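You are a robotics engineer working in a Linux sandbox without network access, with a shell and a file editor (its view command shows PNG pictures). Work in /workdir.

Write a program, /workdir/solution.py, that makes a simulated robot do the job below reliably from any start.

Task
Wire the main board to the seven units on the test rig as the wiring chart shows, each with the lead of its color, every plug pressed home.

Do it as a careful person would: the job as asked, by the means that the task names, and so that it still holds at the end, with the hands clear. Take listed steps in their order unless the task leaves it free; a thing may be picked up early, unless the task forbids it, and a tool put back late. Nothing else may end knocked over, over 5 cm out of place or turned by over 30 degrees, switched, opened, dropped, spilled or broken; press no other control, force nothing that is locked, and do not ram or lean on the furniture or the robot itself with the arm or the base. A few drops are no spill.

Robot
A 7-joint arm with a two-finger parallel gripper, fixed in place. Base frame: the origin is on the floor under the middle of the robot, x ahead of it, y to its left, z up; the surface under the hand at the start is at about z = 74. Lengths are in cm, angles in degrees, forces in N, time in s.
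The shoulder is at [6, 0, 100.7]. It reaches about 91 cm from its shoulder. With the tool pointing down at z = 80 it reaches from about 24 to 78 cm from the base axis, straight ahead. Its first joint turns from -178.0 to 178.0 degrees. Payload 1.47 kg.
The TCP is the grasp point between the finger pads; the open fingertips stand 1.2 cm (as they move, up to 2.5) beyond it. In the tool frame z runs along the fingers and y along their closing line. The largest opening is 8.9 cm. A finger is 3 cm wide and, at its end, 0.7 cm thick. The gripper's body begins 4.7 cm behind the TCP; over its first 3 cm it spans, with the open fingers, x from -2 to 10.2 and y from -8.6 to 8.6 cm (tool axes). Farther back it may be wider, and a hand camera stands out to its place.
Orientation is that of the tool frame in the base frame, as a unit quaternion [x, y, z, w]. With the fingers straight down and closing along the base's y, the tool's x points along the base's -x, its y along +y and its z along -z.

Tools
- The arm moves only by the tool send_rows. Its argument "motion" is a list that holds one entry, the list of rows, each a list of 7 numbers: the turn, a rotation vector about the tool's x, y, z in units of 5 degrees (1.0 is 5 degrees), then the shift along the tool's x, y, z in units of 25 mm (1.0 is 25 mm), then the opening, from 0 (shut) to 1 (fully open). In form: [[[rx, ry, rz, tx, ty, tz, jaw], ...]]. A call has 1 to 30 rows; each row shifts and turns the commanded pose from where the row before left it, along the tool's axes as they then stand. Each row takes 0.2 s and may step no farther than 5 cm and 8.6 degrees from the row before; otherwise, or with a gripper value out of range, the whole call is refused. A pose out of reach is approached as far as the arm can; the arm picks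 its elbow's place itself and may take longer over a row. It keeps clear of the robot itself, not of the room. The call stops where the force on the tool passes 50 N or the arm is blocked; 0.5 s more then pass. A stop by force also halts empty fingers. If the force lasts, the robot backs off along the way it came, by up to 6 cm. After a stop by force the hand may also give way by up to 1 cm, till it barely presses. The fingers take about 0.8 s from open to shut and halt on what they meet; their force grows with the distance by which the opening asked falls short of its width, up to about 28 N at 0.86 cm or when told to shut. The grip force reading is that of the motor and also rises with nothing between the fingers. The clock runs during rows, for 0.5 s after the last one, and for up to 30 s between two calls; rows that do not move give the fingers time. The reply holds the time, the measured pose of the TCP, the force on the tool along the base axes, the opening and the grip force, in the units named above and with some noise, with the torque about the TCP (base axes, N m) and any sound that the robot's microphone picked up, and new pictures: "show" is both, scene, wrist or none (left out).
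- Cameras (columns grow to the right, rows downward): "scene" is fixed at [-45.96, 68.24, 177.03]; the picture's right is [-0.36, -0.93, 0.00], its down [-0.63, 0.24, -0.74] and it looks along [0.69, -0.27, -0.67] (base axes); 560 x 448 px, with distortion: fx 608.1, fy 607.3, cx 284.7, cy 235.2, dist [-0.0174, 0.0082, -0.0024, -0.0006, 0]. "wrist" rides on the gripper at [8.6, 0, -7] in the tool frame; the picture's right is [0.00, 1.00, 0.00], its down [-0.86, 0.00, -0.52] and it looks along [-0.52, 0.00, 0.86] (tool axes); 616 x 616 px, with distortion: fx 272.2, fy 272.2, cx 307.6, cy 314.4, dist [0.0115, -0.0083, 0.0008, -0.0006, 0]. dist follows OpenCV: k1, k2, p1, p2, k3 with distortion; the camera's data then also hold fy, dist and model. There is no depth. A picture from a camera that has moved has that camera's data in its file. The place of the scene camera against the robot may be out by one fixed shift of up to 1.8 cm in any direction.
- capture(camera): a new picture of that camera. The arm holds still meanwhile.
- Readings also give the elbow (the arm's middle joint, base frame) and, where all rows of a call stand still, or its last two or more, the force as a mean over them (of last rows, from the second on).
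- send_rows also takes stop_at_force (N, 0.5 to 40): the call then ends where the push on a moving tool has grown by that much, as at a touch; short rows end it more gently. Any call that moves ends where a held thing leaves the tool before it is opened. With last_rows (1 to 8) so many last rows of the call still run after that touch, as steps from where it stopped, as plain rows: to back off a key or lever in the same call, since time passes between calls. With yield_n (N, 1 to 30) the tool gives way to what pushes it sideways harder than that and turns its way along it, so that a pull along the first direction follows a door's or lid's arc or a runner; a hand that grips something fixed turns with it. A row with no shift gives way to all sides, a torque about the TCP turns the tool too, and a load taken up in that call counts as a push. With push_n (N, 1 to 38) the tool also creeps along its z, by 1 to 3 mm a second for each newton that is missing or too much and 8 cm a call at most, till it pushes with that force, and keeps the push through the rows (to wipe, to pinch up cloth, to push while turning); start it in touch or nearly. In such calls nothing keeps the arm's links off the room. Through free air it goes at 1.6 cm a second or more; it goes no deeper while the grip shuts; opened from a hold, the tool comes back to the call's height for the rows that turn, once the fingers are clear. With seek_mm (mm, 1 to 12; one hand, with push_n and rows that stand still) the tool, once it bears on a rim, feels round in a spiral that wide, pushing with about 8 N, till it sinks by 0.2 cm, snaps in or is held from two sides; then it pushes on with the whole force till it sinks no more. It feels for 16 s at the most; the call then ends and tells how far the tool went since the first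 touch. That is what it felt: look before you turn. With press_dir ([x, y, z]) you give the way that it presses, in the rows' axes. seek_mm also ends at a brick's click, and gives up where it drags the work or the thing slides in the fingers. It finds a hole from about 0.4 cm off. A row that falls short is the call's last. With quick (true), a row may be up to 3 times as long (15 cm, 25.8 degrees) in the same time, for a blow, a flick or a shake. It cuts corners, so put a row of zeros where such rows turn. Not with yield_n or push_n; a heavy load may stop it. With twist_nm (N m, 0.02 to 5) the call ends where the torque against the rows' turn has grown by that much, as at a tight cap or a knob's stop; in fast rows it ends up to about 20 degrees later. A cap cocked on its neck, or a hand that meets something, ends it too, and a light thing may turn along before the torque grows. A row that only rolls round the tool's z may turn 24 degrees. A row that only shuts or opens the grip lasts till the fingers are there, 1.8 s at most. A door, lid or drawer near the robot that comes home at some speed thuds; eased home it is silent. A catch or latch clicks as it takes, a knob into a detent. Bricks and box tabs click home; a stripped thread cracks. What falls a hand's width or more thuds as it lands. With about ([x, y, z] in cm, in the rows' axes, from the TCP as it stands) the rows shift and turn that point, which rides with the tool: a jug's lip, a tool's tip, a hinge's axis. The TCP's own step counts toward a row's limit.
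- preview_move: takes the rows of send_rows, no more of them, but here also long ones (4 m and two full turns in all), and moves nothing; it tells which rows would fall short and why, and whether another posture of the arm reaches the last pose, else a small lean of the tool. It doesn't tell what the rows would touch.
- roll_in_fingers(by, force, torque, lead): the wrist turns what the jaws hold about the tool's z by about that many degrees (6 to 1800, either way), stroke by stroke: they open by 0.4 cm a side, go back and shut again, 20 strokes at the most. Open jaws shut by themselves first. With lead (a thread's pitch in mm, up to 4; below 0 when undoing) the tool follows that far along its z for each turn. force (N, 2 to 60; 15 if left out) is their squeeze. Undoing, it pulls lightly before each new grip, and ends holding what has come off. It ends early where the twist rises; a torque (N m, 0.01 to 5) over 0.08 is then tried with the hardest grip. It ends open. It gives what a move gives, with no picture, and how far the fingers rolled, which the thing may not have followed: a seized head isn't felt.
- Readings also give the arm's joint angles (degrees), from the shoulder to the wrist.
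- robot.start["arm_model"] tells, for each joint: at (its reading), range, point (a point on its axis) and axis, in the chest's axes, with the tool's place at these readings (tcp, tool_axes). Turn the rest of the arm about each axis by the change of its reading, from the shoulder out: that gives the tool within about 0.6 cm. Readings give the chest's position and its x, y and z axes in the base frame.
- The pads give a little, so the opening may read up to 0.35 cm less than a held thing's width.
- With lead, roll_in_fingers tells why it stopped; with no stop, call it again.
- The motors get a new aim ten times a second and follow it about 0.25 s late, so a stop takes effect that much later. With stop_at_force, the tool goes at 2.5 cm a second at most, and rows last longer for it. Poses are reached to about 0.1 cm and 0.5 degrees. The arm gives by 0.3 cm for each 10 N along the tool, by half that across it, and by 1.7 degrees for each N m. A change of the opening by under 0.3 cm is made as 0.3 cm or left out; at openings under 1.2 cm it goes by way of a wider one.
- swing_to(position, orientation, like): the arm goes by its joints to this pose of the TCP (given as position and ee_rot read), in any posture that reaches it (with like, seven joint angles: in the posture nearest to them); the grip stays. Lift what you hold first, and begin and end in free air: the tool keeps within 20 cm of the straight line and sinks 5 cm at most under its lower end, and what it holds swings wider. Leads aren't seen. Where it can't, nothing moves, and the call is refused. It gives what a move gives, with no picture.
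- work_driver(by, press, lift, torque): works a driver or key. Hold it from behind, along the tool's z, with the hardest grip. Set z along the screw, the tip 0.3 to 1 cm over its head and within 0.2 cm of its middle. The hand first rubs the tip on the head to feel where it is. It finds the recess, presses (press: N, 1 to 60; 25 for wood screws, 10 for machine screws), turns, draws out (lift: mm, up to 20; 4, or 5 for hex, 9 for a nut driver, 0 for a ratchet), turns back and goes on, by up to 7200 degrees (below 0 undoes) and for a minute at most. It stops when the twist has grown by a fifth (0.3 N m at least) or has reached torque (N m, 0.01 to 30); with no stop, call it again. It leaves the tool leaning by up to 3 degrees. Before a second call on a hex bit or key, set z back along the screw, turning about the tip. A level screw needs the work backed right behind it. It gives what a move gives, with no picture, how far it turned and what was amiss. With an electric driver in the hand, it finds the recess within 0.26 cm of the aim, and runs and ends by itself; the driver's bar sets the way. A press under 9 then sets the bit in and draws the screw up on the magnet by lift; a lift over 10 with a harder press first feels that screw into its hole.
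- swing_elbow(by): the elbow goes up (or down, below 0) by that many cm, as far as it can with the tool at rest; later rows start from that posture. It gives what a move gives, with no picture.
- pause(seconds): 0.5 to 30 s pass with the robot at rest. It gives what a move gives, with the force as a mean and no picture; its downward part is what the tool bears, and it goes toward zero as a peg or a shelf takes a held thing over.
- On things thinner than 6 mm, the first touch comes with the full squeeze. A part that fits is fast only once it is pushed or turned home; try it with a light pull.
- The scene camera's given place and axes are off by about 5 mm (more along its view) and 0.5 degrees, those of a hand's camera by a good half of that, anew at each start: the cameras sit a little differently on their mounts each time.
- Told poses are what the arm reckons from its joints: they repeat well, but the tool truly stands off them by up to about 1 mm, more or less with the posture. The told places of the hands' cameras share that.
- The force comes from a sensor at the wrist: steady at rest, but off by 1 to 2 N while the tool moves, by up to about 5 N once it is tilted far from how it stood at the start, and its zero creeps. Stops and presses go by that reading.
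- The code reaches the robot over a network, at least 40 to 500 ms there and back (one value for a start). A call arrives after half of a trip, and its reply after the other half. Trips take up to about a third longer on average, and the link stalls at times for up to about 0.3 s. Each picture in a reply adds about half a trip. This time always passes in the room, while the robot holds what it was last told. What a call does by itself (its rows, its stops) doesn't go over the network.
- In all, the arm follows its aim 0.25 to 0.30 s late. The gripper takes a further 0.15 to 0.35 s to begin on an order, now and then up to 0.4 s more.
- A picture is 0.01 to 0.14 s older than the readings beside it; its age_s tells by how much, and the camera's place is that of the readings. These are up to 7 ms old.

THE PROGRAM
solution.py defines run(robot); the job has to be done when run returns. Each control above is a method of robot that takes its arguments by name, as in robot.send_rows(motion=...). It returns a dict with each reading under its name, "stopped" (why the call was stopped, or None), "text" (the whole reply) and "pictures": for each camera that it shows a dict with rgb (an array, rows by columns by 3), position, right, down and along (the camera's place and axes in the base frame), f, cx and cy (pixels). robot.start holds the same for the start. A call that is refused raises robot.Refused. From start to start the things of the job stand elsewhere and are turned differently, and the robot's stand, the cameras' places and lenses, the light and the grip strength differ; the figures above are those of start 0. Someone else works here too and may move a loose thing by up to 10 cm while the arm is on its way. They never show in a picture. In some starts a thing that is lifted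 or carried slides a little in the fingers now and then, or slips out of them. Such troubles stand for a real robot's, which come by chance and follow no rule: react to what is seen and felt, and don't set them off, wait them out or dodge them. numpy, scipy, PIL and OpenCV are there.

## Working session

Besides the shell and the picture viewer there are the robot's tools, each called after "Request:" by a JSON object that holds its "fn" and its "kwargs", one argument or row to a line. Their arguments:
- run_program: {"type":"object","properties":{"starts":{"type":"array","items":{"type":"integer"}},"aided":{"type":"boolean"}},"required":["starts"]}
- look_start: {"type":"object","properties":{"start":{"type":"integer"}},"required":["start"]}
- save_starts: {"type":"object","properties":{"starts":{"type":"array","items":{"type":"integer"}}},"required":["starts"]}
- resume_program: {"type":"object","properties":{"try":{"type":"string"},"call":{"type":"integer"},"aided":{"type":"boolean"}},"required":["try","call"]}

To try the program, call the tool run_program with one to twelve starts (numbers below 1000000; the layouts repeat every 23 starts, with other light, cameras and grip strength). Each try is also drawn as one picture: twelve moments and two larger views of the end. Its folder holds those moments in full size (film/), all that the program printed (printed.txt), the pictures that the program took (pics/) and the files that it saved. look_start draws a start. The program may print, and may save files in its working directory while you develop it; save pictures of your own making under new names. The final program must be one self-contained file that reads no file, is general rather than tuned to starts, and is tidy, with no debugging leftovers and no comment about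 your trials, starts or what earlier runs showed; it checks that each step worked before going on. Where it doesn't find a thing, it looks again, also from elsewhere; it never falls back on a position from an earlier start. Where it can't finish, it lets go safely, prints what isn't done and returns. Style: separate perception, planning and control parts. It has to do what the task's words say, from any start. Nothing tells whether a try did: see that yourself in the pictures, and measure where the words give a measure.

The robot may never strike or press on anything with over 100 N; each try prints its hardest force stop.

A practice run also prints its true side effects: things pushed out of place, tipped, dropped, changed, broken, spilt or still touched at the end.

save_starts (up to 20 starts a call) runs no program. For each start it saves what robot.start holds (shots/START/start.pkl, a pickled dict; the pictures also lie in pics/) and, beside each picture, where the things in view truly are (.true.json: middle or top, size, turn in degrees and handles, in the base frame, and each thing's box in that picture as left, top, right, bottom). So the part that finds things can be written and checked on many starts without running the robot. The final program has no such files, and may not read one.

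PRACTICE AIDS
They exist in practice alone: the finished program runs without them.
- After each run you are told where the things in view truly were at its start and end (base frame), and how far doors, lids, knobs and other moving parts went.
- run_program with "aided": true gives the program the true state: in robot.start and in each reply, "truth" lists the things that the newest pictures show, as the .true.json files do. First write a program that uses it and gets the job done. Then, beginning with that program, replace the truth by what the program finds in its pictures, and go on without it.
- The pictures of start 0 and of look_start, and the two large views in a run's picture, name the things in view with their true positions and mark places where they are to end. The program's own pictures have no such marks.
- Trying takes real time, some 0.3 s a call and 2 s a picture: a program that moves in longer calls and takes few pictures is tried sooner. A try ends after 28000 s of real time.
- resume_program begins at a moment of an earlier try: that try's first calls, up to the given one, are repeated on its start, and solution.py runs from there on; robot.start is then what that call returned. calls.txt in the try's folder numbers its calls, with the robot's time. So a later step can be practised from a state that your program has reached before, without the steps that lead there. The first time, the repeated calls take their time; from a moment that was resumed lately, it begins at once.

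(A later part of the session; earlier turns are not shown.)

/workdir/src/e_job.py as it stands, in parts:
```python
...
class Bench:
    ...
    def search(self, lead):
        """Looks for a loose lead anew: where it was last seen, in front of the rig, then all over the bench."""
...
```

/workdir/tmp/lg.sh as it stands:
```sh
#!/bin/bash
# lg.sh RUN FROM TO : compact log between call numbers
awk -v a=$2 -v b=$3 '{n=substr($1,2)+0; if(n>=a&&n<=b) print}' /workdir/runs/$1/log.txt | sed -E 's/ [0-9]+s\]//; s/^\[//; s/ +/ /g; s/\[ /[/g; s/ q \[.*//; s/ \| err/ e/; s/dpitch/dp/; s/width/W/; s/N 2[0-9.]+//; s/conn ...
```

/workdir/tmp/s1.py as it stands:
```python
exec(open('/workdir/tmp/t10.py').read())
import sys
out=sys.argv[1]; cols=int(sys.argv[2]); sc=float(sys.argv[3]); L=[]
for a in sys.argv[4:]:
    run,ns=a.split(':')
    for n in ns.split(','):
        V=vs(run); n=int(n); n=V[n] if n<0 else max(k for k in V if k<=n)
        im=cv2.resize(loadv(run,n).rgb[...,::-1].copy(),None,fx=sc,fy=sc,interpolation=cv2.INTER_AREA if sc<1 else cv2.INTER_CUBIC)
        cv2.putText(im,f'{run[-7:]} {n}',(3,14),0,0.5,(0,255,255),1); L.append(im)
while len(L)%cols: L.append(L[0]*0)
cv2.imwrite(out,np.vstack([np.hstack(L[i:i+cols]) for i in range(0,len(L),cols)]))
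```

```bash
cd /workdir; python tmp/s1.py tmp/m.png 4 0.62 015_start1:150,176,352,418,542,730,739,750; ls runs/015_start1/film | head -20
```

```text
00_0s.png
01_51s.png
02_131s.png
03_217s.png
04_421s.png
05_642s.png
06_894s.png
07_1099s.png
08_1502s.png
09_1854s.png
10_2403s.png
11_2536s.png
```

View /workdir/tmp/m.png

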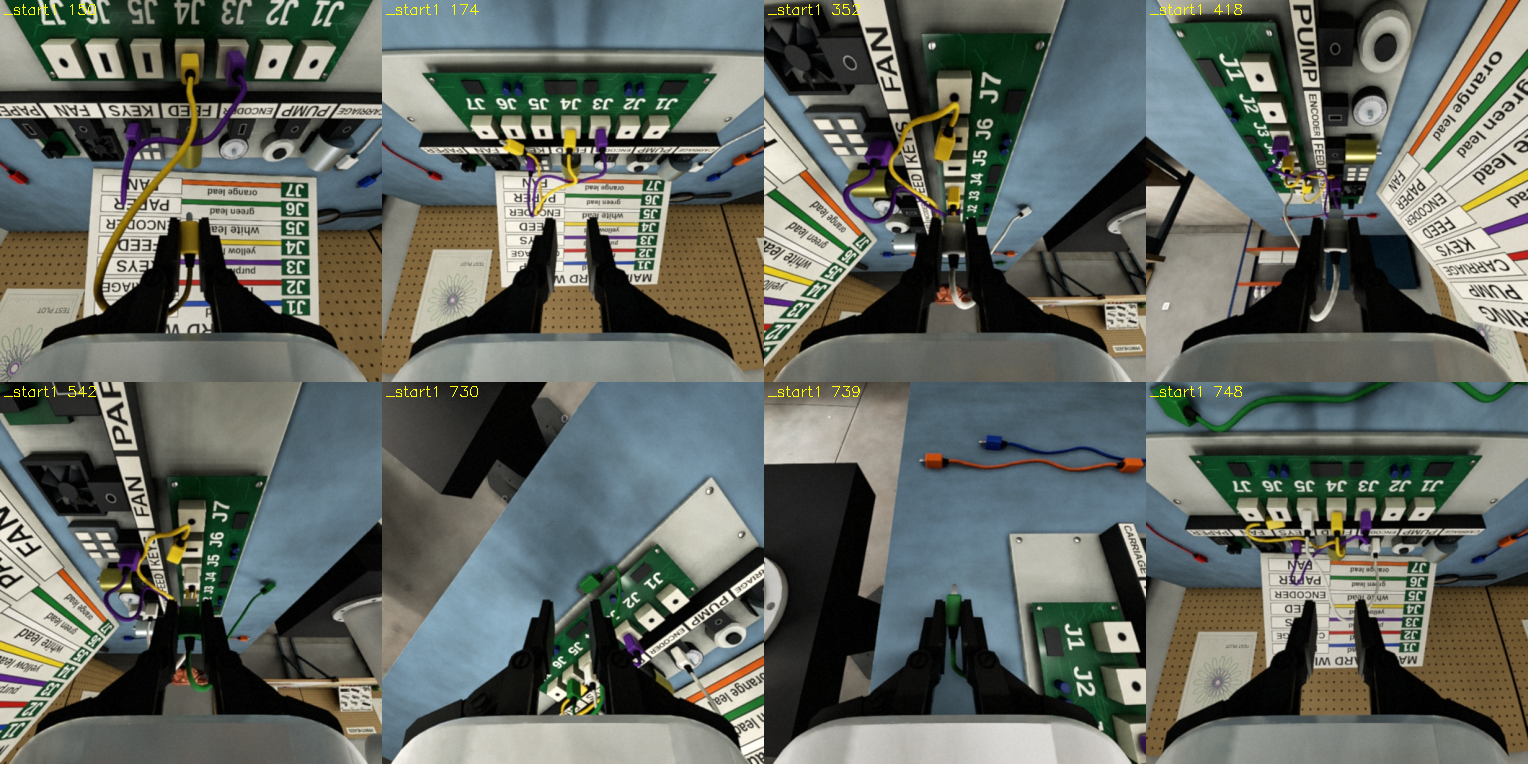

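```bash
cd /workdir; cat > tmp/ev.py <<'E'
import re,sys,glob
for run in sys.argv[1:]:
    out=[];cur='';np_=0;last=None;rock=''
    for l in open(f'/workdir/runs/{run}/log.txt'):
        n=l[1:].split()[0]; t=l.split('] ',1)[1].strip(); e=None
        if t.startswith('== '):
            _,k,c=t.split()
            if k.startswith('connect'): cur=c[:2]+('A' if 'board' in k else 'B'); np_=0; side=''; rock=''
            else: e={'lay_down':'lay','start_over':'OVER'}[k]
        elif t.startswith('grasped'): lean=t.split()[2]
        elif t.startswith('carried'): side=f'{lean}/{(int(t.split()[2])+180)%360-180}'
        elif t.startswith('press'): np_+=1; rock='r'*t.count('r-4')
        elif t.startswith('HOME'): out.append(f'{cur}:{side}'+(f'x{np_}' if np_>1 else '')+rock)
        elif t.startswith('IN'): e=f'IN({side},x{np_})'
        elif t.startswith('SETBACK'): e='!'+re.sub(r'.*(not found|squarely|in the way|left the tool|not where|no way on|not go|slipped|limit at \d+|short|no grip|no pose|can be taken).*',r'\1',t).replace(' ','_')[:20]
        elif 'heard pop' in t or 'thud' in t: e=re.search(r'heard ([a-z, ]+) F',t)[1].replace(' ','').upper()
        elif t.startswith('no grip'): e='nogrip'
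        elif t.startswith('SHORT'): e='SHORT'
        elif t.startswith('preview'): e='pv'
        elif t.startswith('took'): e='P'+t.split()[3]; cur=''
        elif 'NONE' in t: e='none'
        if e and (cur,e)!=last: out.append(f'{n}.{cur}{e}')
        if e: last=(cur,e)
    print(run[4:],' '.join(out))
E
python tmp/ev.py 015_start{0,2,3,4,5,6,7,8,9,10,11}
```

```text
Traceback (most recent call last):
  File "/workdir/tmp/ev.py", line 16, in <module>
    elif 'heard pop' in t or 'thud' in t: e=re.search(r'heard ([a-z, ]+) F',t)[1].replace(' ','').upper()
                                            ~~~~~~~~~~~~~~~~~~~~~~~~~~~~~~~~~~^^^
TypeError: 'NoneType' object is not subscriptable
```

```bash
cd /workdir; sed -i "s/elif 'heard pop' in t or 'thud' in t:/elif t.startswith('>') and ('heard pop' in t or 'thud' in t):/" tmp/ev.py; python tmp/ev.py 015_start{0,2,3,4,5,6,7,8,9,10,11}
```

```text
start0 puA:68/-180 puB:56/-180 98.yeAlay yeA:68/0 yeB:59/-90r whA:68/0x2 215.whAPOP 245.puBnogrip 245.puBOVER 251.P2 251.lay 252.POP,THUD 252.!left_the_tool 288.whB!not_where 300.whBnogrip 300.whBOVER 306.P4 306.lay 307.POP whA:68/0 377.whB!squarely whB:64/-180r 420.grAlay grA:68/0 grB:62/-180 514.puA!not_found 584.orAlay orA:68/0 orB:61/-90r reA:68/-180 708.reB!in_the_way reB:50/-90 blA:68/-180x8rr blB:56/-90r 892.puA!not_found 1065.P5 1138.P3
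start2 puA:68/-180 puB:56/0 yeA:50/0 yeB:61/-90x2rr whA:56/0x2 whB:58/-180x2r reA:68/-180 reB:56/-90 grA:68/0 grB:59/0 blA:68/-180 blB:54/-90 orA:68/0 orB:66/-90
start3 whA:56/0 whB:59/-180 96.yeAlay yeA:68/-180 yeB:61/-90 186.grAlay grA:68/0 246.grB!no_way_on grB:62/-180 294.puAlay 301.puATHUD,THUD 307.puApv 319.puA!not_found orA:62/0 orB:60/-90rrrr reA:67/-180 reB:57/-90r blA:68/-180 blB:55/-90r 851.P12 866.P5 897.P12
start4 yeA:62/0 yeB:61/-90 puA:68/-180x2r 133.puBnogrip 143.puB!squarely puB:54/-90 whA:68/0 whB:61/-180x5r 293.grAlay grA:68/0 grB:58/-90 reA:68/-180 reB:57/-90 blA:68/-180 483.blB!SETBACK_inspect_the_ 501.blBnone blB:52/-90 orA:68/0 592.orBnone 643.orBOVER 648.P6 648.lay 649.POP 692.orAnone 692.orA!not_where 728.orAnone 728.orA!not_where 765.orAnone 765.orA!not_where orA:68/0 orB:68/-90
start5 puA:68/-180 puB:55/-90 96.yeAlay yeA:68/0 yeB:63/-90r 191.whA!left_the_tool whA:63/0 whB:58/-180x4 reA:68/-180x2r reB:59/-90r grA:50/0 grB:64/-180 blA:68/-180 484.blB!in_the_way 515.blBlay blB:50/-90 orA:68/0 orB:57/-90rrr
start6 whA:62/0 whB:58/-180 88.yeAlay yeA:68/-180 yeB:62/-90 166.grAnogrip 178.grAlay grA:68/0 grB:57/-180x2rr 280.puAlay puA:68/-180 puB:48/-90r reA:68/-180 reB:64/-90r blA:68/-180 blB:55/-90 orA:68/0 orB:58/-90
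start7 puA:68/-180 puB:56/-90 93.yeAlay yeA:68/0 yeB:58/-90r whA:62/0 whB:55/-180 grA:68/0 grB:57/-90 orA:68/0 346.orB!in_the_way 369.orBlay orB:62/-90 421.reAlay reA:68/-180 480.reB!in_the_way reB:63/-90 blA:68/-180 564.blB!in_the_way 595.blBlay blB:50/-90
start8 puA:68/-180x7 puB:56/-180x2 155.yeAlay yeA:68/0 yeB:58/-90 whA:56/0 266.whAPOP 293.puBnogrip 293.puBOVER 299.P2 299.lay 300.POP 327.whBnogrip 327.whBOVER 332.P4 332.lay 333.POP whA:68/0 635.whB!not_go whB:54/-180rr 683.puAlay 704.puA!no_way_on 719.puA!not_where puA:68/-180 puB:68/0x2 reA:68/-180 reB:61/-90x2 888.grAlay grA:68/0 grB:59/-90x2rr blA:68/-180 blB:60/-90x2 orA:68/0 orB:57/-90x2rr 1170.yeBnone 1217.yeBOVER 1223.P3 1223.lay 1224.POP,POP,POP,POP,POP,THUD 1225.!slipped 1229.THUD,THUD 1252.puBnogrip 1252.puBOVER 1257.P2 1257.lay 1258.POP 1296.puA!not_where 1318.puAlay 1341.puA!not_where 1370.yeA!squarely yeA:68/0 yeB:67/-90 1461.whAnone 1461.whA!not_where 1482.whA!not_found puA:50/-180r 1577.puBnone puB:48/-90 1647.whA!not_found
start9 puA:68/-180 puB:58/-90 104.yeAlay yeA:68/0 yeB:63/-90 190.whAlay 212.whA!no_way_on 233.whAlay whA:68/0 whB:61/-180 315.grAlay grA:50/-90 370.grBnogrip 376.grBlay grB:53/-90 reA:68/-180 reB:69/-90 blA:68/-180 blB:51/-90 orA:68/0 orB:62/-90
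start10 yeA:68/0x2 yeB:53/-90 puA:68/-180 puB:55/-90 whA:50/0x3 whB:62/-180x4 285.grA!no_way_on grA:67/0x5 grB:62/-180x4 420.grBPOP puB:51/-90 orA:68/0x5 orB:58/-90r 588.reAlay 648.reA!not_go 670.reAlay reA:68/-180 reB:56/-90r blA:68/-180 blB:58/-90x3
start11 puA:68/-180 puB:62/-90r 97.yeAlay yeA:68/0 yeB:64/-90r 182.whAlay whA:68/0 whB:62/-90x10 358.grAlay grA:68/0 grB:58/-90 reA:50/-180 reB:58/-90r blA:68/-180 blB:55/-90 orA:68/0 orB:56/-90
```

```bash
cd /workdir; tmp/lg.sh 015_start0 184 252 130 | grep -v scan; echo; tmp/lg.sh 015_start8 250 293 150; echo; tmp/lg.sh 015_start10 410 440 220; sed -n '212,216p' runs/015_start0/calls.txt | cut -c1-150; grep -h FELT runs/015_start{0,5,7}/log.txt | cut -c1-80; python tmp/s1.py tmp/m.png 4 0.62 015_start0:190,221,230,245 015_start8:252,272,281,293
```

```text
187 grasped lean 68 w 1.8 open 3.4 tipx -0.43 W 1.8  e [-0. 0.01 -0.05] dp 0
190 carried side 0 w 1.85 e [0.09 -0. -0.03] dp -2
200 press 0.87/1 0.82/4 0.81/9 0.80/13 0.78/17
213 press 0.88/0 0.78/3 0.77/8 0.62/10 0.45/11 0.40/14 0.01/12snap -0.01/16 -0.02/19 -0.04/23
213 HOME off [-0.05 0.04 0.01]
215 > heard pop F [-0.2, 0.0, 0.3] w 2.59
233 check puJ q0.7 h0.17(0.1/5) puU q-0.3 h-0.18 yeJ q0.5 h0.04(0.0/3) yeU q0.1 h0.11(0.0/3) whJ q0.1 h-0.05(0.0/3) | proud [2] ou
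233 == other_end purple
234 REFUSED swing_to it found no way there; nothing moved [-20. -55. 51. 160. 28. 29. 99.]
234 REFUSED swing_to it found no way there; nothing moved [-15. -51. 46. 161. 16. 27. 108.]
245 inspect purple [9.9 7.3 3. ] [121. 17. 25.] h 1.7 e [-0.06 0.04 0.03] dp 1
245 no grip
245 no grip
245 == start_over purple
251 took seated purple 2 lean 50 w 1.8 open 2.7 tipx -0.20 side 180 W 1.8
251 == lay_down purple
252 > stopped in row 8: the held thing left the tool; the commanded pose is now the measured one heard pop, thud F [-0.1, 0.2, -0.
252 SETBACK carry the arm was stopped: stopped in row 8: the held thing left the tool; the commanded pose is now the measured one 

264 press 0.96/1 0.78/3 0.72/6 0.67/10 0.50/12 0.40/15 -0.02/11snap -0.04/16 -0.04/20 -0.07/24
264 HOME off [0.02 -0.1 0.06]
266 > heard pop F [0.2, 0.0, 0.2] w 2.6
284 check puJ q0.7 h-0.11(0.2/4) puU q-0.3 h-0.22 yeJ q0.5 h-0.28(0.0/0) yeU q0.2 h-0.28(0.0/1) whJ q0.1 h-0.43(0.0/0) | proud [] out [0, 1, 5, 6, 7, 
284 == other_end purple
293 inspect purple [10.1 7.3 2.6] [122. 18. 19.] h 1.8 e [0. -0.01 0.2 ] dp 0
293 no grip
293 no grip
293 == start_over purple

418 press 1.03/1 0.91/3 0.81/6 0.76/9 0.63/11 0.58/14 0.55/16 0.10/16snap 0.10/18 0.08/20
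418 HOME off [-0.07 -0.16 -0.11]
420 > heard pop F [0.2, 0.2, -0.3] w 2.6
434 check puJ q0.8 h0.09(0.1/3) puU q-0.2 h0.02 yeJ q0.9 h0.02(0.0/3) yeU q0.2 h-0.00(0.0/3) whJ q0.1 h-0.01(0.0/0) whU q0.5 h0.09(0.0/3) grJ q0.8 h0.07 grU q0.9 h-0.03 | proud [] out [0, 1, 6, 7, 8, 11, 12]
434 == other_end purple
212 349.3 s capture
213 351.0 s send_rows
214 351.3 s preview_move
215 358.1 s send_rows
216 361.4 s send_rows
[708 1470s]   FELT [ 0.06 -0.05  0.76] [0.4, -1.1, 1.8]
[484 805s]   FELT [-0.07 -0.14  0.52] [-0.9, -0.7, 1.0]
[499 832s]   FELT [ 0.   -0.02  0.87] [-1.3, -0.8, 2.1]
[346 614s]   FELT [ 0.26 -0.18  1.63] [-2.0, 0.6, 5.3]
[357 631s]   FELT [ 0.16 -0.04  1.56] [-1.7, 0.6, 3.5]
[480 856s]   FELT [0.48 0.09 0.61] [0.3, 0.1, 3.4]
[564 1008s]   FELT [ 0.02 -0.02  0.78] [-1.1, -0.2, 1.8]
[579 1036s]   FELT [0.06 0.01 0.95] [-1.4, 0.1, 1.8]
```

View /workdir/tmp/m.png

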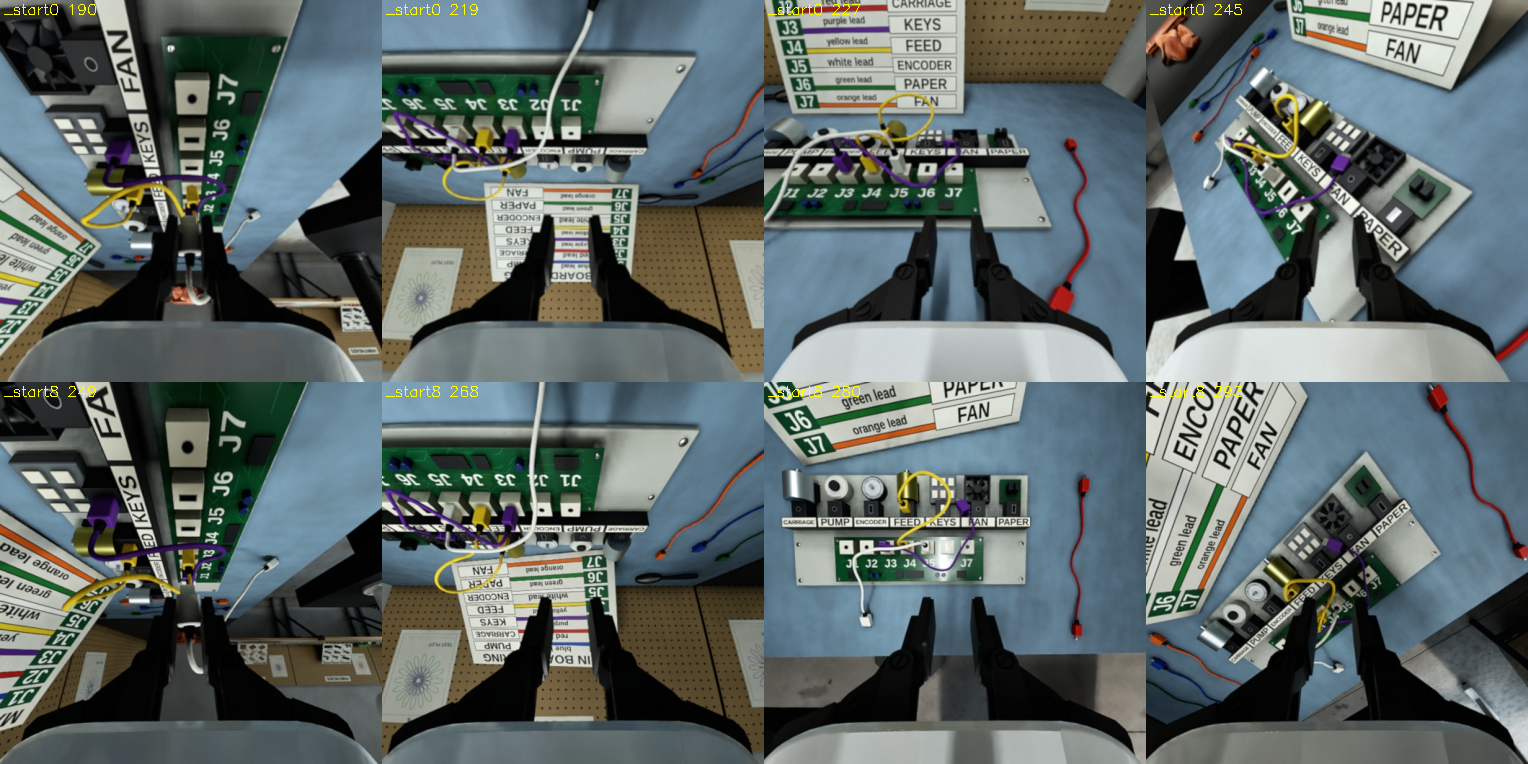

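```bash
cd /workdir; wc -l src/*; cat src/a_geom.py src/c_kin.py
```

```text
  110 src/a_geom.py
   98 src/b1_view.py
   96 src/b2_rig.py
   83 src/b3_chart.py
  268 src/b4_plug.py
  185 src/c_kin.py
  261 src/c_plan.py
  154 src/d_arm.py
  502 src/e_job.py
 1757 total
import contextlib
import itertools
from collections import namedtuple

import cv2
import numpy as np
from scipy.optimize import least_squares, linear_sum_assignment
from scipy.spatial.transform import Rotation

# ---------------------------------------------------------------- geometry

UP = np.array([0.0, 0.0, 1.0])
BENCH_Z = 74.0


class Pose(namedtuple("Pose", "p R")):
    """A rigid transform: position in cm and rotation matrix."""

    def __matmul__(self, other):
        return Pose(self.p + self.R @ other.p, self.R @ other.R)

    def inverse(self):
        return Pose(-self.R.T @ self.p, self.R.T)

    def out(self, points):
        """Points given in this frame, in the parent's frame."""
        return np.asarray(points, float) @ self.R.T + self.p

    def into(self, points):
        """Points given in the parent's frame, in this frame."""
        return (np.asarray(points, float) - self.p) @ self.R

    def moved(self, shift):
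        """Shifted along the parent's axes."""
        return Pose(self.p + np.asarray(shift, float), self.R)

    def at(self, point):
        """Shifted along its own axes."""
        return Pose(self.out(point), self.R)

    def turned(self, axis, degrees):
        """Turned about one of its own axes."""
        return Pose(self.p, self.R @ turn(axis, degrees))


STILL = Pose(np.zeros(3), np.eye(3))


def unit(vector):
    vector = np.asarray(vector, float)
    return vector / np.linalg.norm(vector, axis=-1, keepdims=True)


def turn(axis, degrees):
    return Rotation.from_rotvec(unit(axis) * np.radians(degrees)).as_matrix()


def rotvec(matrix):
    return Rotation.from_matrix(matrix).as_rotvec()


def from_rotvec(vector):
    return Rotation.from_rotvec(vector).as_matrix()


def angle_between(first, second):
    """The angle in degrees between two rotation matrices."""
    return float(np.degrees(np.linalg.norm(rotvec(first.T @ second))))


def axes(z, x):
    """The rotation whose third axis is z and whose first axis is nearest to x."""
    z = unit(z)
    y = unit(np.cross(z, x))
    return np.column_stack([np.cross(y, z), y, z])


def level(degrees):
    """The level unit vector with this heading."""
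    return np.array([np.cos(np.radians(degrees)), np.sin(np.radians(degrees)), 0.0])


def heading(vector):
    return float(np.degrees(np.arctan2(vector[1], vector[0])))


def wrap(degrees):
    return (degrees + 180.0) % 360.0 - 180.0


def blend(first, second, share):
    return Pose(first.p + share * (second.p - first.p),
                first.R @ from_rotvec(share * rotvec(first.R.T @ second.R)))


def apart(first, second):
    """How far two poses are apart, with 6 degrees counting as 1 cm."""
    return float(np.linalg.norm(first.p - second.p)) + angle_between(first.R, second.R) / 6


def subdivide(start, waypoints, step, swing):
    """Poses along the waypoints, at most `step` cm and `swing` degrees apart."""
    poses = []
    for goal in waypoints:
        count = int(max(1, np.ceil(np.linalg.norm(goal.p - start.p) / step),
                        np.ceil(angle_between(start.R, goal.R) / swing)))
        poses += [blend(start, goal, (i + 1) / count) for i in range(count)]
        start = goal
    return poses


# ---------------------------------------------------------------- planning: the arm

# Spheres that cover wrist, gripper body and camera, in the tool frame: x, y, z, radius.
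HAND = np.array([[0, 0, -25, 4.2], [0, 0, -20, 4.0], [0, 0, -15, 4.0], [0, 2.3, -10.5, 3.2], [0, -2.3, -10.5, 3.2],
                 [0, 3.4, -6.3, 2.2], [0, -3.4, -6.3, 2.2], [0, 0, -6.5, 2.2], [9.0, 0, -7.8, 2.2], [6.0, 0, -10.0, 1.2]])
# Spheres that cover one finger; y counts outward from its pad.
FINGER = np.array([[x, 0.35, z, 0.35] for x in (-1.2, -0.4, 0.4, 1.2) for z in (2.15, 1.3, 0.4)] +
                  [[x, y, z, r] for x in (-0.8, 0.8) for y, z, r in ((0.7, -0.8, 0.7), (1.0, -2.2, 0.9), (2.0, -3.8, 1.3))])
FINGER_REACH, FINGER_WIDTH = 2.45, 3.0


class Kinematics:
    """The arm's model; every method works on a batch of postures (degrees)."""

    def __init__(self, start):
        model = start["arm_model"]
        chest = Pose(np.array(start["chest position"], float), np.array(start["chest axes"], float).T)
        self.zero = np.array(model["at"], float)
        self.low, self.high = np.array(model["range"], float).T
        self.points = chest.out(model["point"])
        self.axes = unit(np.array(model["axis"], float) @ chest.R.T)
        self.cross = np.array([np.cross(np.eye(3), axis) for axis in self.axes])
        self.tool = Pose(chest.out(model["tcp"]),
                         from_rotvec(rotvec(chest.R @ np.array(model["tool_axes"], float).T)))

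    def forward(self, q):
        """Tool positions and rotations, and each joint's point and axis."""
        count = len(q)
        angles = np.radians(q - self.zero)[:, :, None, None]
        joints = np.eye(3) + np.sin(angles) * self.cross + (1 - np.cos(angles)) * (self.cross @ self.cross)
        R, shift = np.tile(np.eye(3), (count, 1, 1)), np.zeros((count, 3))
        points, directions = np.empty((count, 7, 3)), np.empty((count, 7, 3))
        for i in range(7):
            points[:, i], directions[:, i] = R @ self.points[i] + shift, R @ self.axes[i]
            R = R @ joints[:, i]
            shift = points[:, i] - R @ self.points[i]
        return R @ self.tool.p + shift, R @ self.tool.R, points, directions

    def inverse(self, pose, q, rounds):
        """Least joint motion from q to the pose, as the arm itself resolves it; also the miss in cm."""
        for remaining in range(rounds, -1, -1):
            p, R, points, directions = self.forward(q)
            error = np.hstack([(pose.p - p) / 30, rotvec(pose.R @ R.transpose(0, 2, 1))])
            if not remaining:
                return q, 30 * np.linalg.norm(error, axis=1)
            Jt = np.concatenate([np.cross(directions, p[:, None] - points) / 30, directions], axis=2)
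            step = (Jt @ np.linalg.solve(Jt.transpose(0, 2, 1) @ Jt + 1e-3 * np.eye(6), error[..., None]))[..., 0]
            step *= np.minimum(1, 0.4 / (np.abs(step).max(axis=1, keepdims=True) + 1e-9))
            q = np.clip(q + np.degrees(step), self.low, self.high)

    def postures(self, pose, near):
        """A spread of distinct postures that reach the pose."""
        bearing = heading(pose.p - self.points[0])
        seeds = [near] + [[wrap(bearing - swivel * side), side * (20 + 0.5 * abs(swivel)), swivel * side, 100,
                           roll, pitch, spin]
                          for swivel in (-60, -30, 0, 30, 60) for side in (1, -1)
                          for roll, pitch in ((0, 70), (80, 70), (-80, 70), (150, 30), (-150, 30))
                          for spin in (-110, 0, 110)]
        q, miss = self.inverse(pose, np.array(seeds, float), 22)
        kept = []
        for posture in q[miss < 0.05]:
            if all(np.abs(posture - other).max() > 12 for other in kept):
                kept.append(posture)
        return np.array(kept).reshape(-1, 7)

    def spheres(self, q):
        """Centres and radii of spheres that cover elbow, forearm, wrist and hand."""
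        p, R, points, a = self.forward(q)
        elbow, wrist = points[:, 3], points[:, 5]
        links = [(elbow, 5.5), (elbow - 6 * a[:, 3], 5.5), (wrist - 25 * a[:, 4], 5.0),
                 (wrist - 25 * a[:, 4] - 6 * a[:, 3], 5.0), (wrist - 17 * a[:, 4], 4.8),
                 (wrist - 9 * a[:, 4] - 3 * a[:, 5], 4.5), (wrist + a[:, 5], 4.0), (wrist - 4.5 * a[:, 5], 4.2)]
        hand = p[:, None] + HAND[:, :3] @ R.transpose(0, 2, 1)
        return (np.concatenate([np.stack([c for c, _ in links], axis=1), hand], axis=1),
                np.r_[[r for _, r in links], HAND[:, 3]])

    def self_clearance(self, centres, radii):
        """The gap between wrist or hand and the arm's own column, stand and upper arm."""
        shoulder, outer, size = self.points[0], centres[:, 6:], radii[6:]
        nearest = shoulder + UP * np.clip(outer[..., 2:] - shoulder[2], -100, 0)
        column = np.linalg.norm(outer - nearest, axis=2) - size - 9.0
        limb = centres[:, :1] - shoulder
        share = np.clip(((outer - shoulder) * limb).sum(2) / (limb ** 2).sum(2), 0, 1)
        upper = np.linalg.norm(outer - shoulder - share[..., None] * limb, axis=2) - size - 7.5
        hand = np.linalg.norm(centres[:, 11:, None] - centres[:, None, 2:6], axis=3) - radii[11:, None] - radii[2:6]
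        return np.minimum(np.minimum(column, upper).min(axis=1), hand.min(axis=(1, 2)) + 1.0)


class Room:
    """What the arm must keep off: the bench top and a set of boxes."""

    def __init__(self, boxes=()):
        self.boxes = dict(boxes)

    def put(self, name, frame, low, high):
        low, high = np.array(low, float), np.array(high, float)
        self.boxes[name] = (Pose(frame.out((low + high) / 2), frame.R), (high - low) / 2)

    def box_gap(self, points):
        gap = np.full(points.shape[:-1], np.inf)
        for frame, half in self.boxes.values():
            beyond = np.abs(frame.into(points)) - half
            gap = np.minimum(gap, np.linalg.norm(np.maximum(beyond, 0), axis=-1) + np.minimum(beyond.max(axis=-1), 0))
        return gap

    def gap(self, points):
        return np.minimum(points[..., 2] - BENCH_Z, self.box_gap(points))

    def hand_gap(self, tool, opening):
        """The clearance of the hand and its fingers at this pose and opening."""
        finger = FINGER + [0, opening / 2, 0, 0]
        spheres = np.vstack([HAND + [0, 0, 0, 0.2], finger, finger * [1, -1, 1, 1]])
        return float((self.gap(tool.out(spheres[:, :3])) - spheres[:, 3]).min())


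class Planner:
    """Chooses postures in which a tool path stays reachable and clear, and ways to get into them."""

    def __init__(self, kinematics, room):
        self.kinematics, self.room = kinematics, room
        self.arches = Room()    # where connected cords stand; only a hand that plugs in may go there
        self.random = np.random.default_rng(0)

    def margin(self, q):
        """The smallest reserve of each posture, in cm or what counts as much; below 0 is unsafe."""
        model = self.kinematics
        centres, radii = model.spheres(q)
        gaps = self.room.gap(centres) - radii
        hand = gaps[:, -len(HAND):].min(axis=1)
        limits = np.minimum(q - model.low, model.high - q).min(axis=1)
        return np.minimum.reduce([gaps[:, :-len(HAND)].min(axis=1) - 2.0, np.where(hand < 0, hand - 2, np.inf),
                                  model.self_clearance(centres, radii) - 2.0, (limits - 2) / 3, (q[:, 3] - 25) / 4])

    def follow(self, q, start, waypoints):
        """The margins when the tool goes along the waypoints from each of the postures q."""
        worst, q = np.full(len(q), np.inf), q.copy()
        for pose in subdivide(start, waypoints, 4.0, 10.0):
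            live = worst >= -2
            if not live.any():
                break
            before = q[live]
            q[live], miss = self.kinematics.inverse(pose, before, 3)
            jump = np.abs(q[live] - before).max(axis=1)
            worst[live] = np.minimum.reduce([worst[live], self.margin(q[live]), np.where(miss > 0.3, -9, np.inf),
                                             (50 - jump) / 5])
        return worst

    def starts(self, now, waypoints, reserve):
        """Postures at the first waypoint from which the rest can be followed, the best first."""
        q = self.kinematics.postures(waypoints[0], now)
        if not len(q):
            return q
        margins = np.minimum(self.margin(q), self.follow(q, waypoints[0], waypoints[1:]))
        elbow = self.kinematics.forward(q)[2][:, 3, 2] - self.kinematics.points[0, 2]
        worth = np.minimum(margins, 3.0) + np.minimum(elbow, 20) / 12 - np.abs(q - now).max(axis=1) / 100
        return q[[index for index in np.argsort(-worth) if margins[index] >= reserve]]

    def swing_margin(self, starts, goals):
        """The margins of straight joint moves, which must stay high and near the straight line."""
        shares = np.linspace(0, 1, 15)[:, None, None]
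        q = (starts + shares * (goals - starts)).reshape(-1, 7)
        tips = self.kinematics.forward(q)[0].reshape(len(shares), -1, 3)
        astray = np.linalg.norm(tips - tips[0] - shares * (tips[-1] - tips[0]), axis=2)
        sunk = np.minimum(tips[0, :, 2], tips[-1, :, 2]) - tips[..., 2]
        centres, radii = self.kinematics.spheres(q)
        low = (np.minimum(self.room.gap(centres) - 4, self.arches.gap(centres) - 1) - radii).min(axis=1)
        margins = np.array([np.minimum(self.margin(q), low).reshape(len(shares), -1),
                            self.room.gap(tips) - 8, 16 - astray, 3.5 - sunk])
        return (margins[:, 1:] - np.minimum(margins[:, :1], 0) * (1.5 - 1.5 * shares[1:, 0])).min(axis=(0, 1))

    def swings(self, now, goal):
        """Postures to swing through in order to reach the goal; empty if no safe way is found."""
        if self.swing_margin(now[None], goal[None])[0] >= 0:
            return [goal]
        for stops, spread in ((1, 15), (1, 35), (2, 20), (2, 40)):
            shares = np.linspace(0, 1, stops + 2)[:, None, None]
            chains = now + shares * (goal - now) + np.zeros((1, 300, 7))
            chains[1:-1] += self.random.normal(0, spread, (1, 300, 7)) + self.random.normal(0, 8, (stops, 300, 7))
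            safe = np.minimum.reduce([self.swing_margin(a, b) for a, b in zip(chains, chains[1:])]) >= 0
            safe &= (chains[1:-1, :, 3] < 145).all(axis=0)
            if safe.any():
                lengths = np.abs(np.diff(chains, axis=0)).max(axis=2).sum(axis=0)
                return list(chains[1:, np.argmin(np.where(safe, lengths, np.inf))])
        return []
```

```bash
cd /workdir; cat src/c_plan.py
```

```text
# ---------------------------------------------------------------- planning: looks, grips and ways

CAMERA = np.array([8.6, 0.0, -7.0])     # the hand camera's place in the tool frame
CAMERA_DIP = 31.1                       # the angle between its view and the fingers
TRAVEL_HEIGHT = 25.0                    # the tool crosses the bench this high, above the cords' arches
HANG_HEIGHT = 30.0                      # a plug held this high lifts the lead's other plug off the bench
PIN_TIP = (ROUND_BODY[2] + PIN_LENGTH) * UP

# `plug` is the plug's pose with its x toward the camera, and `hold` the tool's pose in that frame.
Grip = namedtuple("Grip", "plug hold width opening")


def gaze(target, distance, side, tilt, slant=0.0, above=10.0, roll=0.0):
    """The tool pose from which the camera sees the target `above` degrees over the picture's middle.

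    The camera is on the hand's `side` (a heading) and stands `tilt` degrees out that way from the target's
    vertical, and `slant` degrees across; `roll` turns the hand about the line of sight."""
    def leaning(degrees):
        return -UP * np.cos(np.radians(degrees)) - level(side) * np.sin(np.radians(degrees))

    R = axes(leaning(tilt + above - CAMERA_DIP), level(side))
    swing = Pose(target, turn(level(side), slant) @ turn(leaning(tilt), roll))
    return swing @ Pose(-distance * leaning(tilt) - R @ CAMERA, R)


def raised(tool):
    return tool.moved(UP * max(BENCH_Z + TRAVEL_HEIGHT - tool.p[2], 0))


def stereo_ways(target, side):
    """Pairs of tool poses that see the target from two directions, the handiest first."""
    for distance, aside in itertools.product((21, 28, 35), (0, 40, -40, 90, -90, 180)):
        for tilt, slants in itertools.product((-12, 10, -30), ((-22, 22), (-40, 0), (40, 0))):
            yield [gaze(target, distance, side + aside, tilt, slant) for slant in slants]


def hold(depth, lean):
    """The tool in the frame of a plug `depth` thick: it leans back over the cord, fingers behind the front face."""
    R = turn([0, 1, 0], lean - 90)
    corner = np.array([0.22 - depth / 2, 0, ROUND_BODY[2] - 0.25 - FINGER_WIDTH * np.cos(np.radians(lean))])
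    return Pose(corner + FINGER_WIDTH / 2 * R[:, 0] - FINGER_REACH * R[:, 2], R)


def grips(lead, plug, leans, room, floor):
    """The grips on a plug for which the hand has room, the best first. The fingers stay `floor` over the bench."""
    found = []
    for quarter, twist, (rank, lean) in itertools.product(range(4), (0, 12, -12, 25, -25), enumerate(leans)):
        depth, width = 2 * np.roll(lead.body[:2], quarter)
        frame = plug.turned(UP, 90 * quarter + twist)
        relative = hold(depth, lean)
        slope = abs(frame.R[2, 1])
        if (frame @ relative).R[2, 2] > -0.25 or slope > 0.6 or frame.R[2, 0] < -0.3:
            continue
        for play, least in itertools.product((1.6, 0.9), (-0.5, 0.0, 0.3)):
            tips = (frame @ relative).out([[x, y * (width + play + 1.4) / 2, FINGER_REACH] for x in (-1.5, 1.5) for y in (-1, 1)])
            lift = max((BENCH_Z + floor - tips[:, 2].min()) / max(frame.R[2, 0], 0.4), least)
            grip = Grip(frame, relative.moved([lift, 0, 0]), width, width + play)
            if lift < floor + 0.25 and room.hand_gap(frame @ grip.hold, grip.opening) > 0.05:
                found.append((0.3 * rank + abs(twist) / 10 + max(lift, 4 * lift) + 2 * slope + (play < 1), grip))
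                break
    return [grip for _, grip in sorted(found, key=lambda item: item[0])]


def squared(grip, tool):
    """The grip as it stands once the fingers have shut at this pose, centring the plug and squaring it up."""
    plug = tool.inverse() @ grip.plug
    along = unit(plug.R[:, 2] * [1, 0, 1])
    plug = Pose(plug.p * [1, 0, 1], axes(along, np.cross([0, 1, 0], along)))
    return grip._replace(plug=tool @ plug, hold=plug.inverse())


def plugging_leans(plug):
    """The leans for a plug that is to be pushed in. A reared plug's cord curves up, and the palm must clear it."""
    dip = -np.degrees(np.arcsin(plug.R[2, 2]))
    best = 68 if dip < 3 else np.clip(48 + dip / 2, 53, 68)
    return [lean for lean in best + np.array([0, -6, 6, -12, -18, 12]) if 46 < lean < 75]


def overhangs(socket, side, room):
    """Whether the hand, with its camera toward `side`, would lean over the plug in the next socket."""
    neighbour = socket + int(np.sign(level(side)[0]))
    return abs(level(side)[0]) > 0.6 and neighbour // COUNT == socket // COUNT and neighbour in room.boxes


def seats(rig, socket, lead, grip, sides, room, careful):
    """The plug's poses in a socket for which the hand has room, with the camera toward each of `sides`."""
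    for side in sides:
        if lead.body is FLAT_BODY and side % 180 != (0 if grip.width > 1.5 else 90):
            continue
        seat = rig @ Pose(SOCKETS[socket] + UP * lead.body[2], plug_axes(side, 90))
        if not (careful and overhangs(socket, side, room)) and all(
                room.hand_gap(seat @ grip.hold, grip.width + play) > 0.05 for play in (0, 0.8)):
            yield seat


def seated_grips(rig, lead, socket, room):
    """The grips on a plug that stands in its socket, from the front if possible."""
    others = Room({name: box for name, box in room.boxes.items() if name != socket})
    for side, lean in itertools.product((-90, -60, -120, 0, 180, 90), (50, 58, 66) if socket < COUNT else (68, 62, 74)):
        depth, width = 2 * np.roll(lead.body[:2], 1 if side % 180 else 0)
        grip = Grip(None, hold(depth, lean).moved(-0.2 * UP), width, 2.7)
        for seat in seats(rig, socket, lead, grip, [side], others, True):
            yield grip._replace(plug=seat)


def attitude(plug):
    """The heading toward which a plug tips, and how far it dips."""
    yaw = heading(plug.R[:, 1]) + 90
    return yaw, float(np.degrees(np.arctan2(-plug.R[2, 2], plug.R[:, 2] @ level(yaw))))


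def sweep(stops):
    """Plug poses through stops given as position, heading and dip, which all change evenly."""
    poses = [Pose(stops[0][0], plug_axes(*stops[0][1:]))]
    for first, second in zip(stops, stops[1:]):
        count = int(np.ceil((abs(second[1] - first[1]) + abs(second[2] - first[2]) + 1) / 35))
        for share in np.arange(1, count + 1) / count:
            place, yaw, dip = (a + share * (b - a) for a, b in zip(first, second))
            poses.append(Pose(place, plug_axes(yaw, dip)))
    return poses


def turns(start, goal):
    """The goal heading as reached from the start by the short and, unless it is far, by the long way round."""
    short = wrap(goal - start)
    return [start + short] + ([start + short - np.sign(short) * 360] if abs(short) > 90 else [])


def above(place, height):
    return np.r_[place[:2], BENCH_Z + height]


def on_rig(rig, place):
    along, away, _ = rig.into(place)
    return abs(along) < 23 and -7.5 < away < 14.5


def hoist(rig, plug, tail):
    """Stops that lift a plug till its lead hangs free, without dragging its `tail` far, and take it to the front."""
    yaw, dip = attitude(plug)
    over = plug.p + 0.55 * (tail - plug.p)
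    along, away, _ = rig.into(over)
    if on_rig(rig, tail):
        height, route = HANG_HEIGHT + 8, [(along, -14)]
    else:
        along = np.sign(along) * max(abs(along), 31)
        height, route = HANG_HEIGHT, [(along, away), (np.sign(along) * 29, -12)] if away > -7 else []
    return ([(plug.p + 5 * UP, yaw, dip), (above(over, height - 5), yaw, 25), (above(over, height), yaw, 25)]
            + [(rig.out([*place, height]), yaw, 25) for place in route])


def laying_ways(rig, first_stops, outward, landing, last_stops):
    """Ways that set a hanging lead's free plug down at `landing` and draw the cord out toward `outward`."""
    yaw, place = first_stops[-1][1], rig.out([*landing, 0]) + 7 * outward * rig.R[:, 0]
    for drawing in turns(yaw, heading(outward * rig.R[:, 0])):
        yield sweep(first_stops + [(above(place, HANG_HEIGHT), drawing, 25), (above(place, HANG_HEIGHT - 7), drawing, 25)]
                    + last_stops(drawing))


def ways_to_board(rig, lead, grip, first_stops, room, careful):
    """Ways into the board's socket that leave the other plug lying in front of the rig."""
    along = SOCKETS[lead.board, 0]
    outer = int(np.sign(along)) or 1
    either = abs(along) < 8 and (not along or lead.board - outer not in room.boxes)
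    for swing, outward in itertools.product((0, 30, 60, 90), (outer, -outer) if either else (outer,)):
        for seat in seats(rig, lead.board, lead, grip, [-90 + outward * (90 - swing)], room, careful):
            def last_stops(drawing):
                yaw = drawing + wrap(attitude(seat)[0] - drawing + outward) - outward
                return [(rig.out([along - 3 * outward, -9, 17]), (drawing + yaw) / 2, 55), (seat.p + 7 * UP, yaw, 90)]

            for way in laying_ways(rig, first_stops, outward, (along - 18 * outward, -16.5), last_stops):
                yield way + [seat]


def lying(rig, lead, grip, place):
    """The middle of the held plug just before it lies on the bench at a place in the rig's frame."""
    return rig.out([*place, lead.body[:2].sum() - grip.width / 2 + 0.15])


def ways_to_bench(rig, lead, grip, first_stops):
    """Ways that lay the whole lead out along the free strip in front of the rig."""
    for outward in (-1, 1):
        end = lying(rig, lead, grip, (13 * outward, -14))
        yield from laying_ways(rig, first_stops, outward, (-19 * outward, -14),
                               lambda drawing: [(end + 4 * UP, drawing, 0), (end, drawing, 0)])


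def ways_aside(rig, lead, grip, anchor):
    """Ways that lay the free plug of a lead that is seated in `anchor` on another part of the strip."""
    yaw, dip = attitude(grip.plug)
    start, base = grip.plug.p, SOCKETS[anchor]
    places = [(base[0] + across, -14 + base[1] / 3) for across in (-15, 15, -7, 7)]
    for end in sorted((lying(rig, lead, grip, place) for place in places if abs(place[0]) < 21),
                      key=lambda end: abs(np.linalg.norm(end - start) - 14)):
        goal = yaw + wrap(heading(end - rig.out(base)) - yaw)
        height = 17 if on_rig(rig, start) else 6
        yield sweep([(above(start, height), yaw, dip), (above(end, height), goal, 15), (end + 2 * UP, goal, 0), (end, goal, 0)])


def ways_across(rig, lead, grip, anchor, socket, room, careful):
    """Ways that take the free plug of a lead that is seated in `anchor` into its other socket."""
    yaw, dip = attitude(grip.plug)
    toward = np.sign(SOCKETS[socket, 0] - SOCKETS[anchor, 0]) or 1
    sides = [-90 + toward * swing for swing in (0, 30, -30, 60, -60, 90, -90, 180)]
    for seat in seats(rig, socket, lead, grip, sides, room, careful):
        middle = (grip.plug.p + rig.out(SOCKETS[anchor]) + seat.p) / 3
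        for goal in turns(yaw, attitude(seat)[0]):
            yield sweep([(grip.plug.p + 4 * UP, yaw, dip),
                         (above(0.6 * grip.plug.p + 0.4 * middle, 14), yaw + 0.15 * (goal - yaw), max(dip, 40)),
                         (above(middle, 19), yaw + 0.7 * (goal - yaw), 80),
                         (above(seat.p, 17), goal, 90)]) + [seat]


def pressing_pose(seat, grip):
    """The tool's pose for the push: the plug tips back a little, which sets the gripped patch right over its pin."""
    return seat.at(PIN_TIP).turned([0, 1, 0], 3).at(-PIN_TIP) @ grip.hold


def pecks():
    """Offsets along the plug's x and y at which its pin is tried on a socket, the likeliest first."""
    spots = [(0.2 * (along + across % 2 / 2), 0.17 * across) for along in range(-3, 4) for across in range(-2, 3)]
    return sorted(spots, key=lambda spot: np.hypot(spot[0], 1.3 * spot[1]))[:23]


def withdrawal(tool):
    """Back along the fingers from a plug that has been let go, and up."""
    clear = tool.at([0, 0, -5])
    return [clear, raised(clear)]


def tool_path(grip, way):
    """The tool's poses for taking the plug along its way and leaving it at the end."""
    path = [pose @ grip.hold for pose in way]
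    return path + withdrawal(path[-1])


def furnish(room, rig):
    """Enters the rig and the wall behind it."""
    room.put("plate", rig, [-22.6, -7.1, 0], [22.6, 14.1, 0.85])
    room.put("board", rig, [-14.1, -6.4, 0], [14.1, 2.5, 2.9])
    room.put("board sockets", rig, [-12.1, -1.3, 0], [12.1, 1.3, 3.8])
    room.put("units", rig, [-22.4, 3.5, 0], [22.4, 13.5, 3.45])
    room.put("motors", rig, [-21.5, 8.9, 0], [21.5, 13.5, 5.0])
    room.put("wall", rig, [-120, 44, 0], [120, 70, 120])


def put_chart(room, chart, doubt):
    room.put("chart", chart, [-21.3 - doubt, 0, -4], [21.3 + doubt, 30.3 + doubt, 0.3 + doubt])
    room.put("chart stand", Pose(chart.p, axes(UP, chart.R[:, 0])), [-21.3, 0, 0], [21.3, 24, 1])
    room.put("chart back", Pose(chart.p, axes(UP, chart.R[:, 0])), [-21.3, 12, 0], [21.3, 24, 22])


def put_arch(room, rig, lead):
    ends = SOCKETS[[lead.board, lead.unit], 0]
    room.put(lead.colour, rig, [ends.min() - 4, -2, 0], [ends.max() + 4, 13, 16])


def put_plug(room, name, lead, plug):
    room.put(name, plug, -lead.body - BOOT_LENGTH * UP, lead.body + PIN_LENGTH * UP)
```

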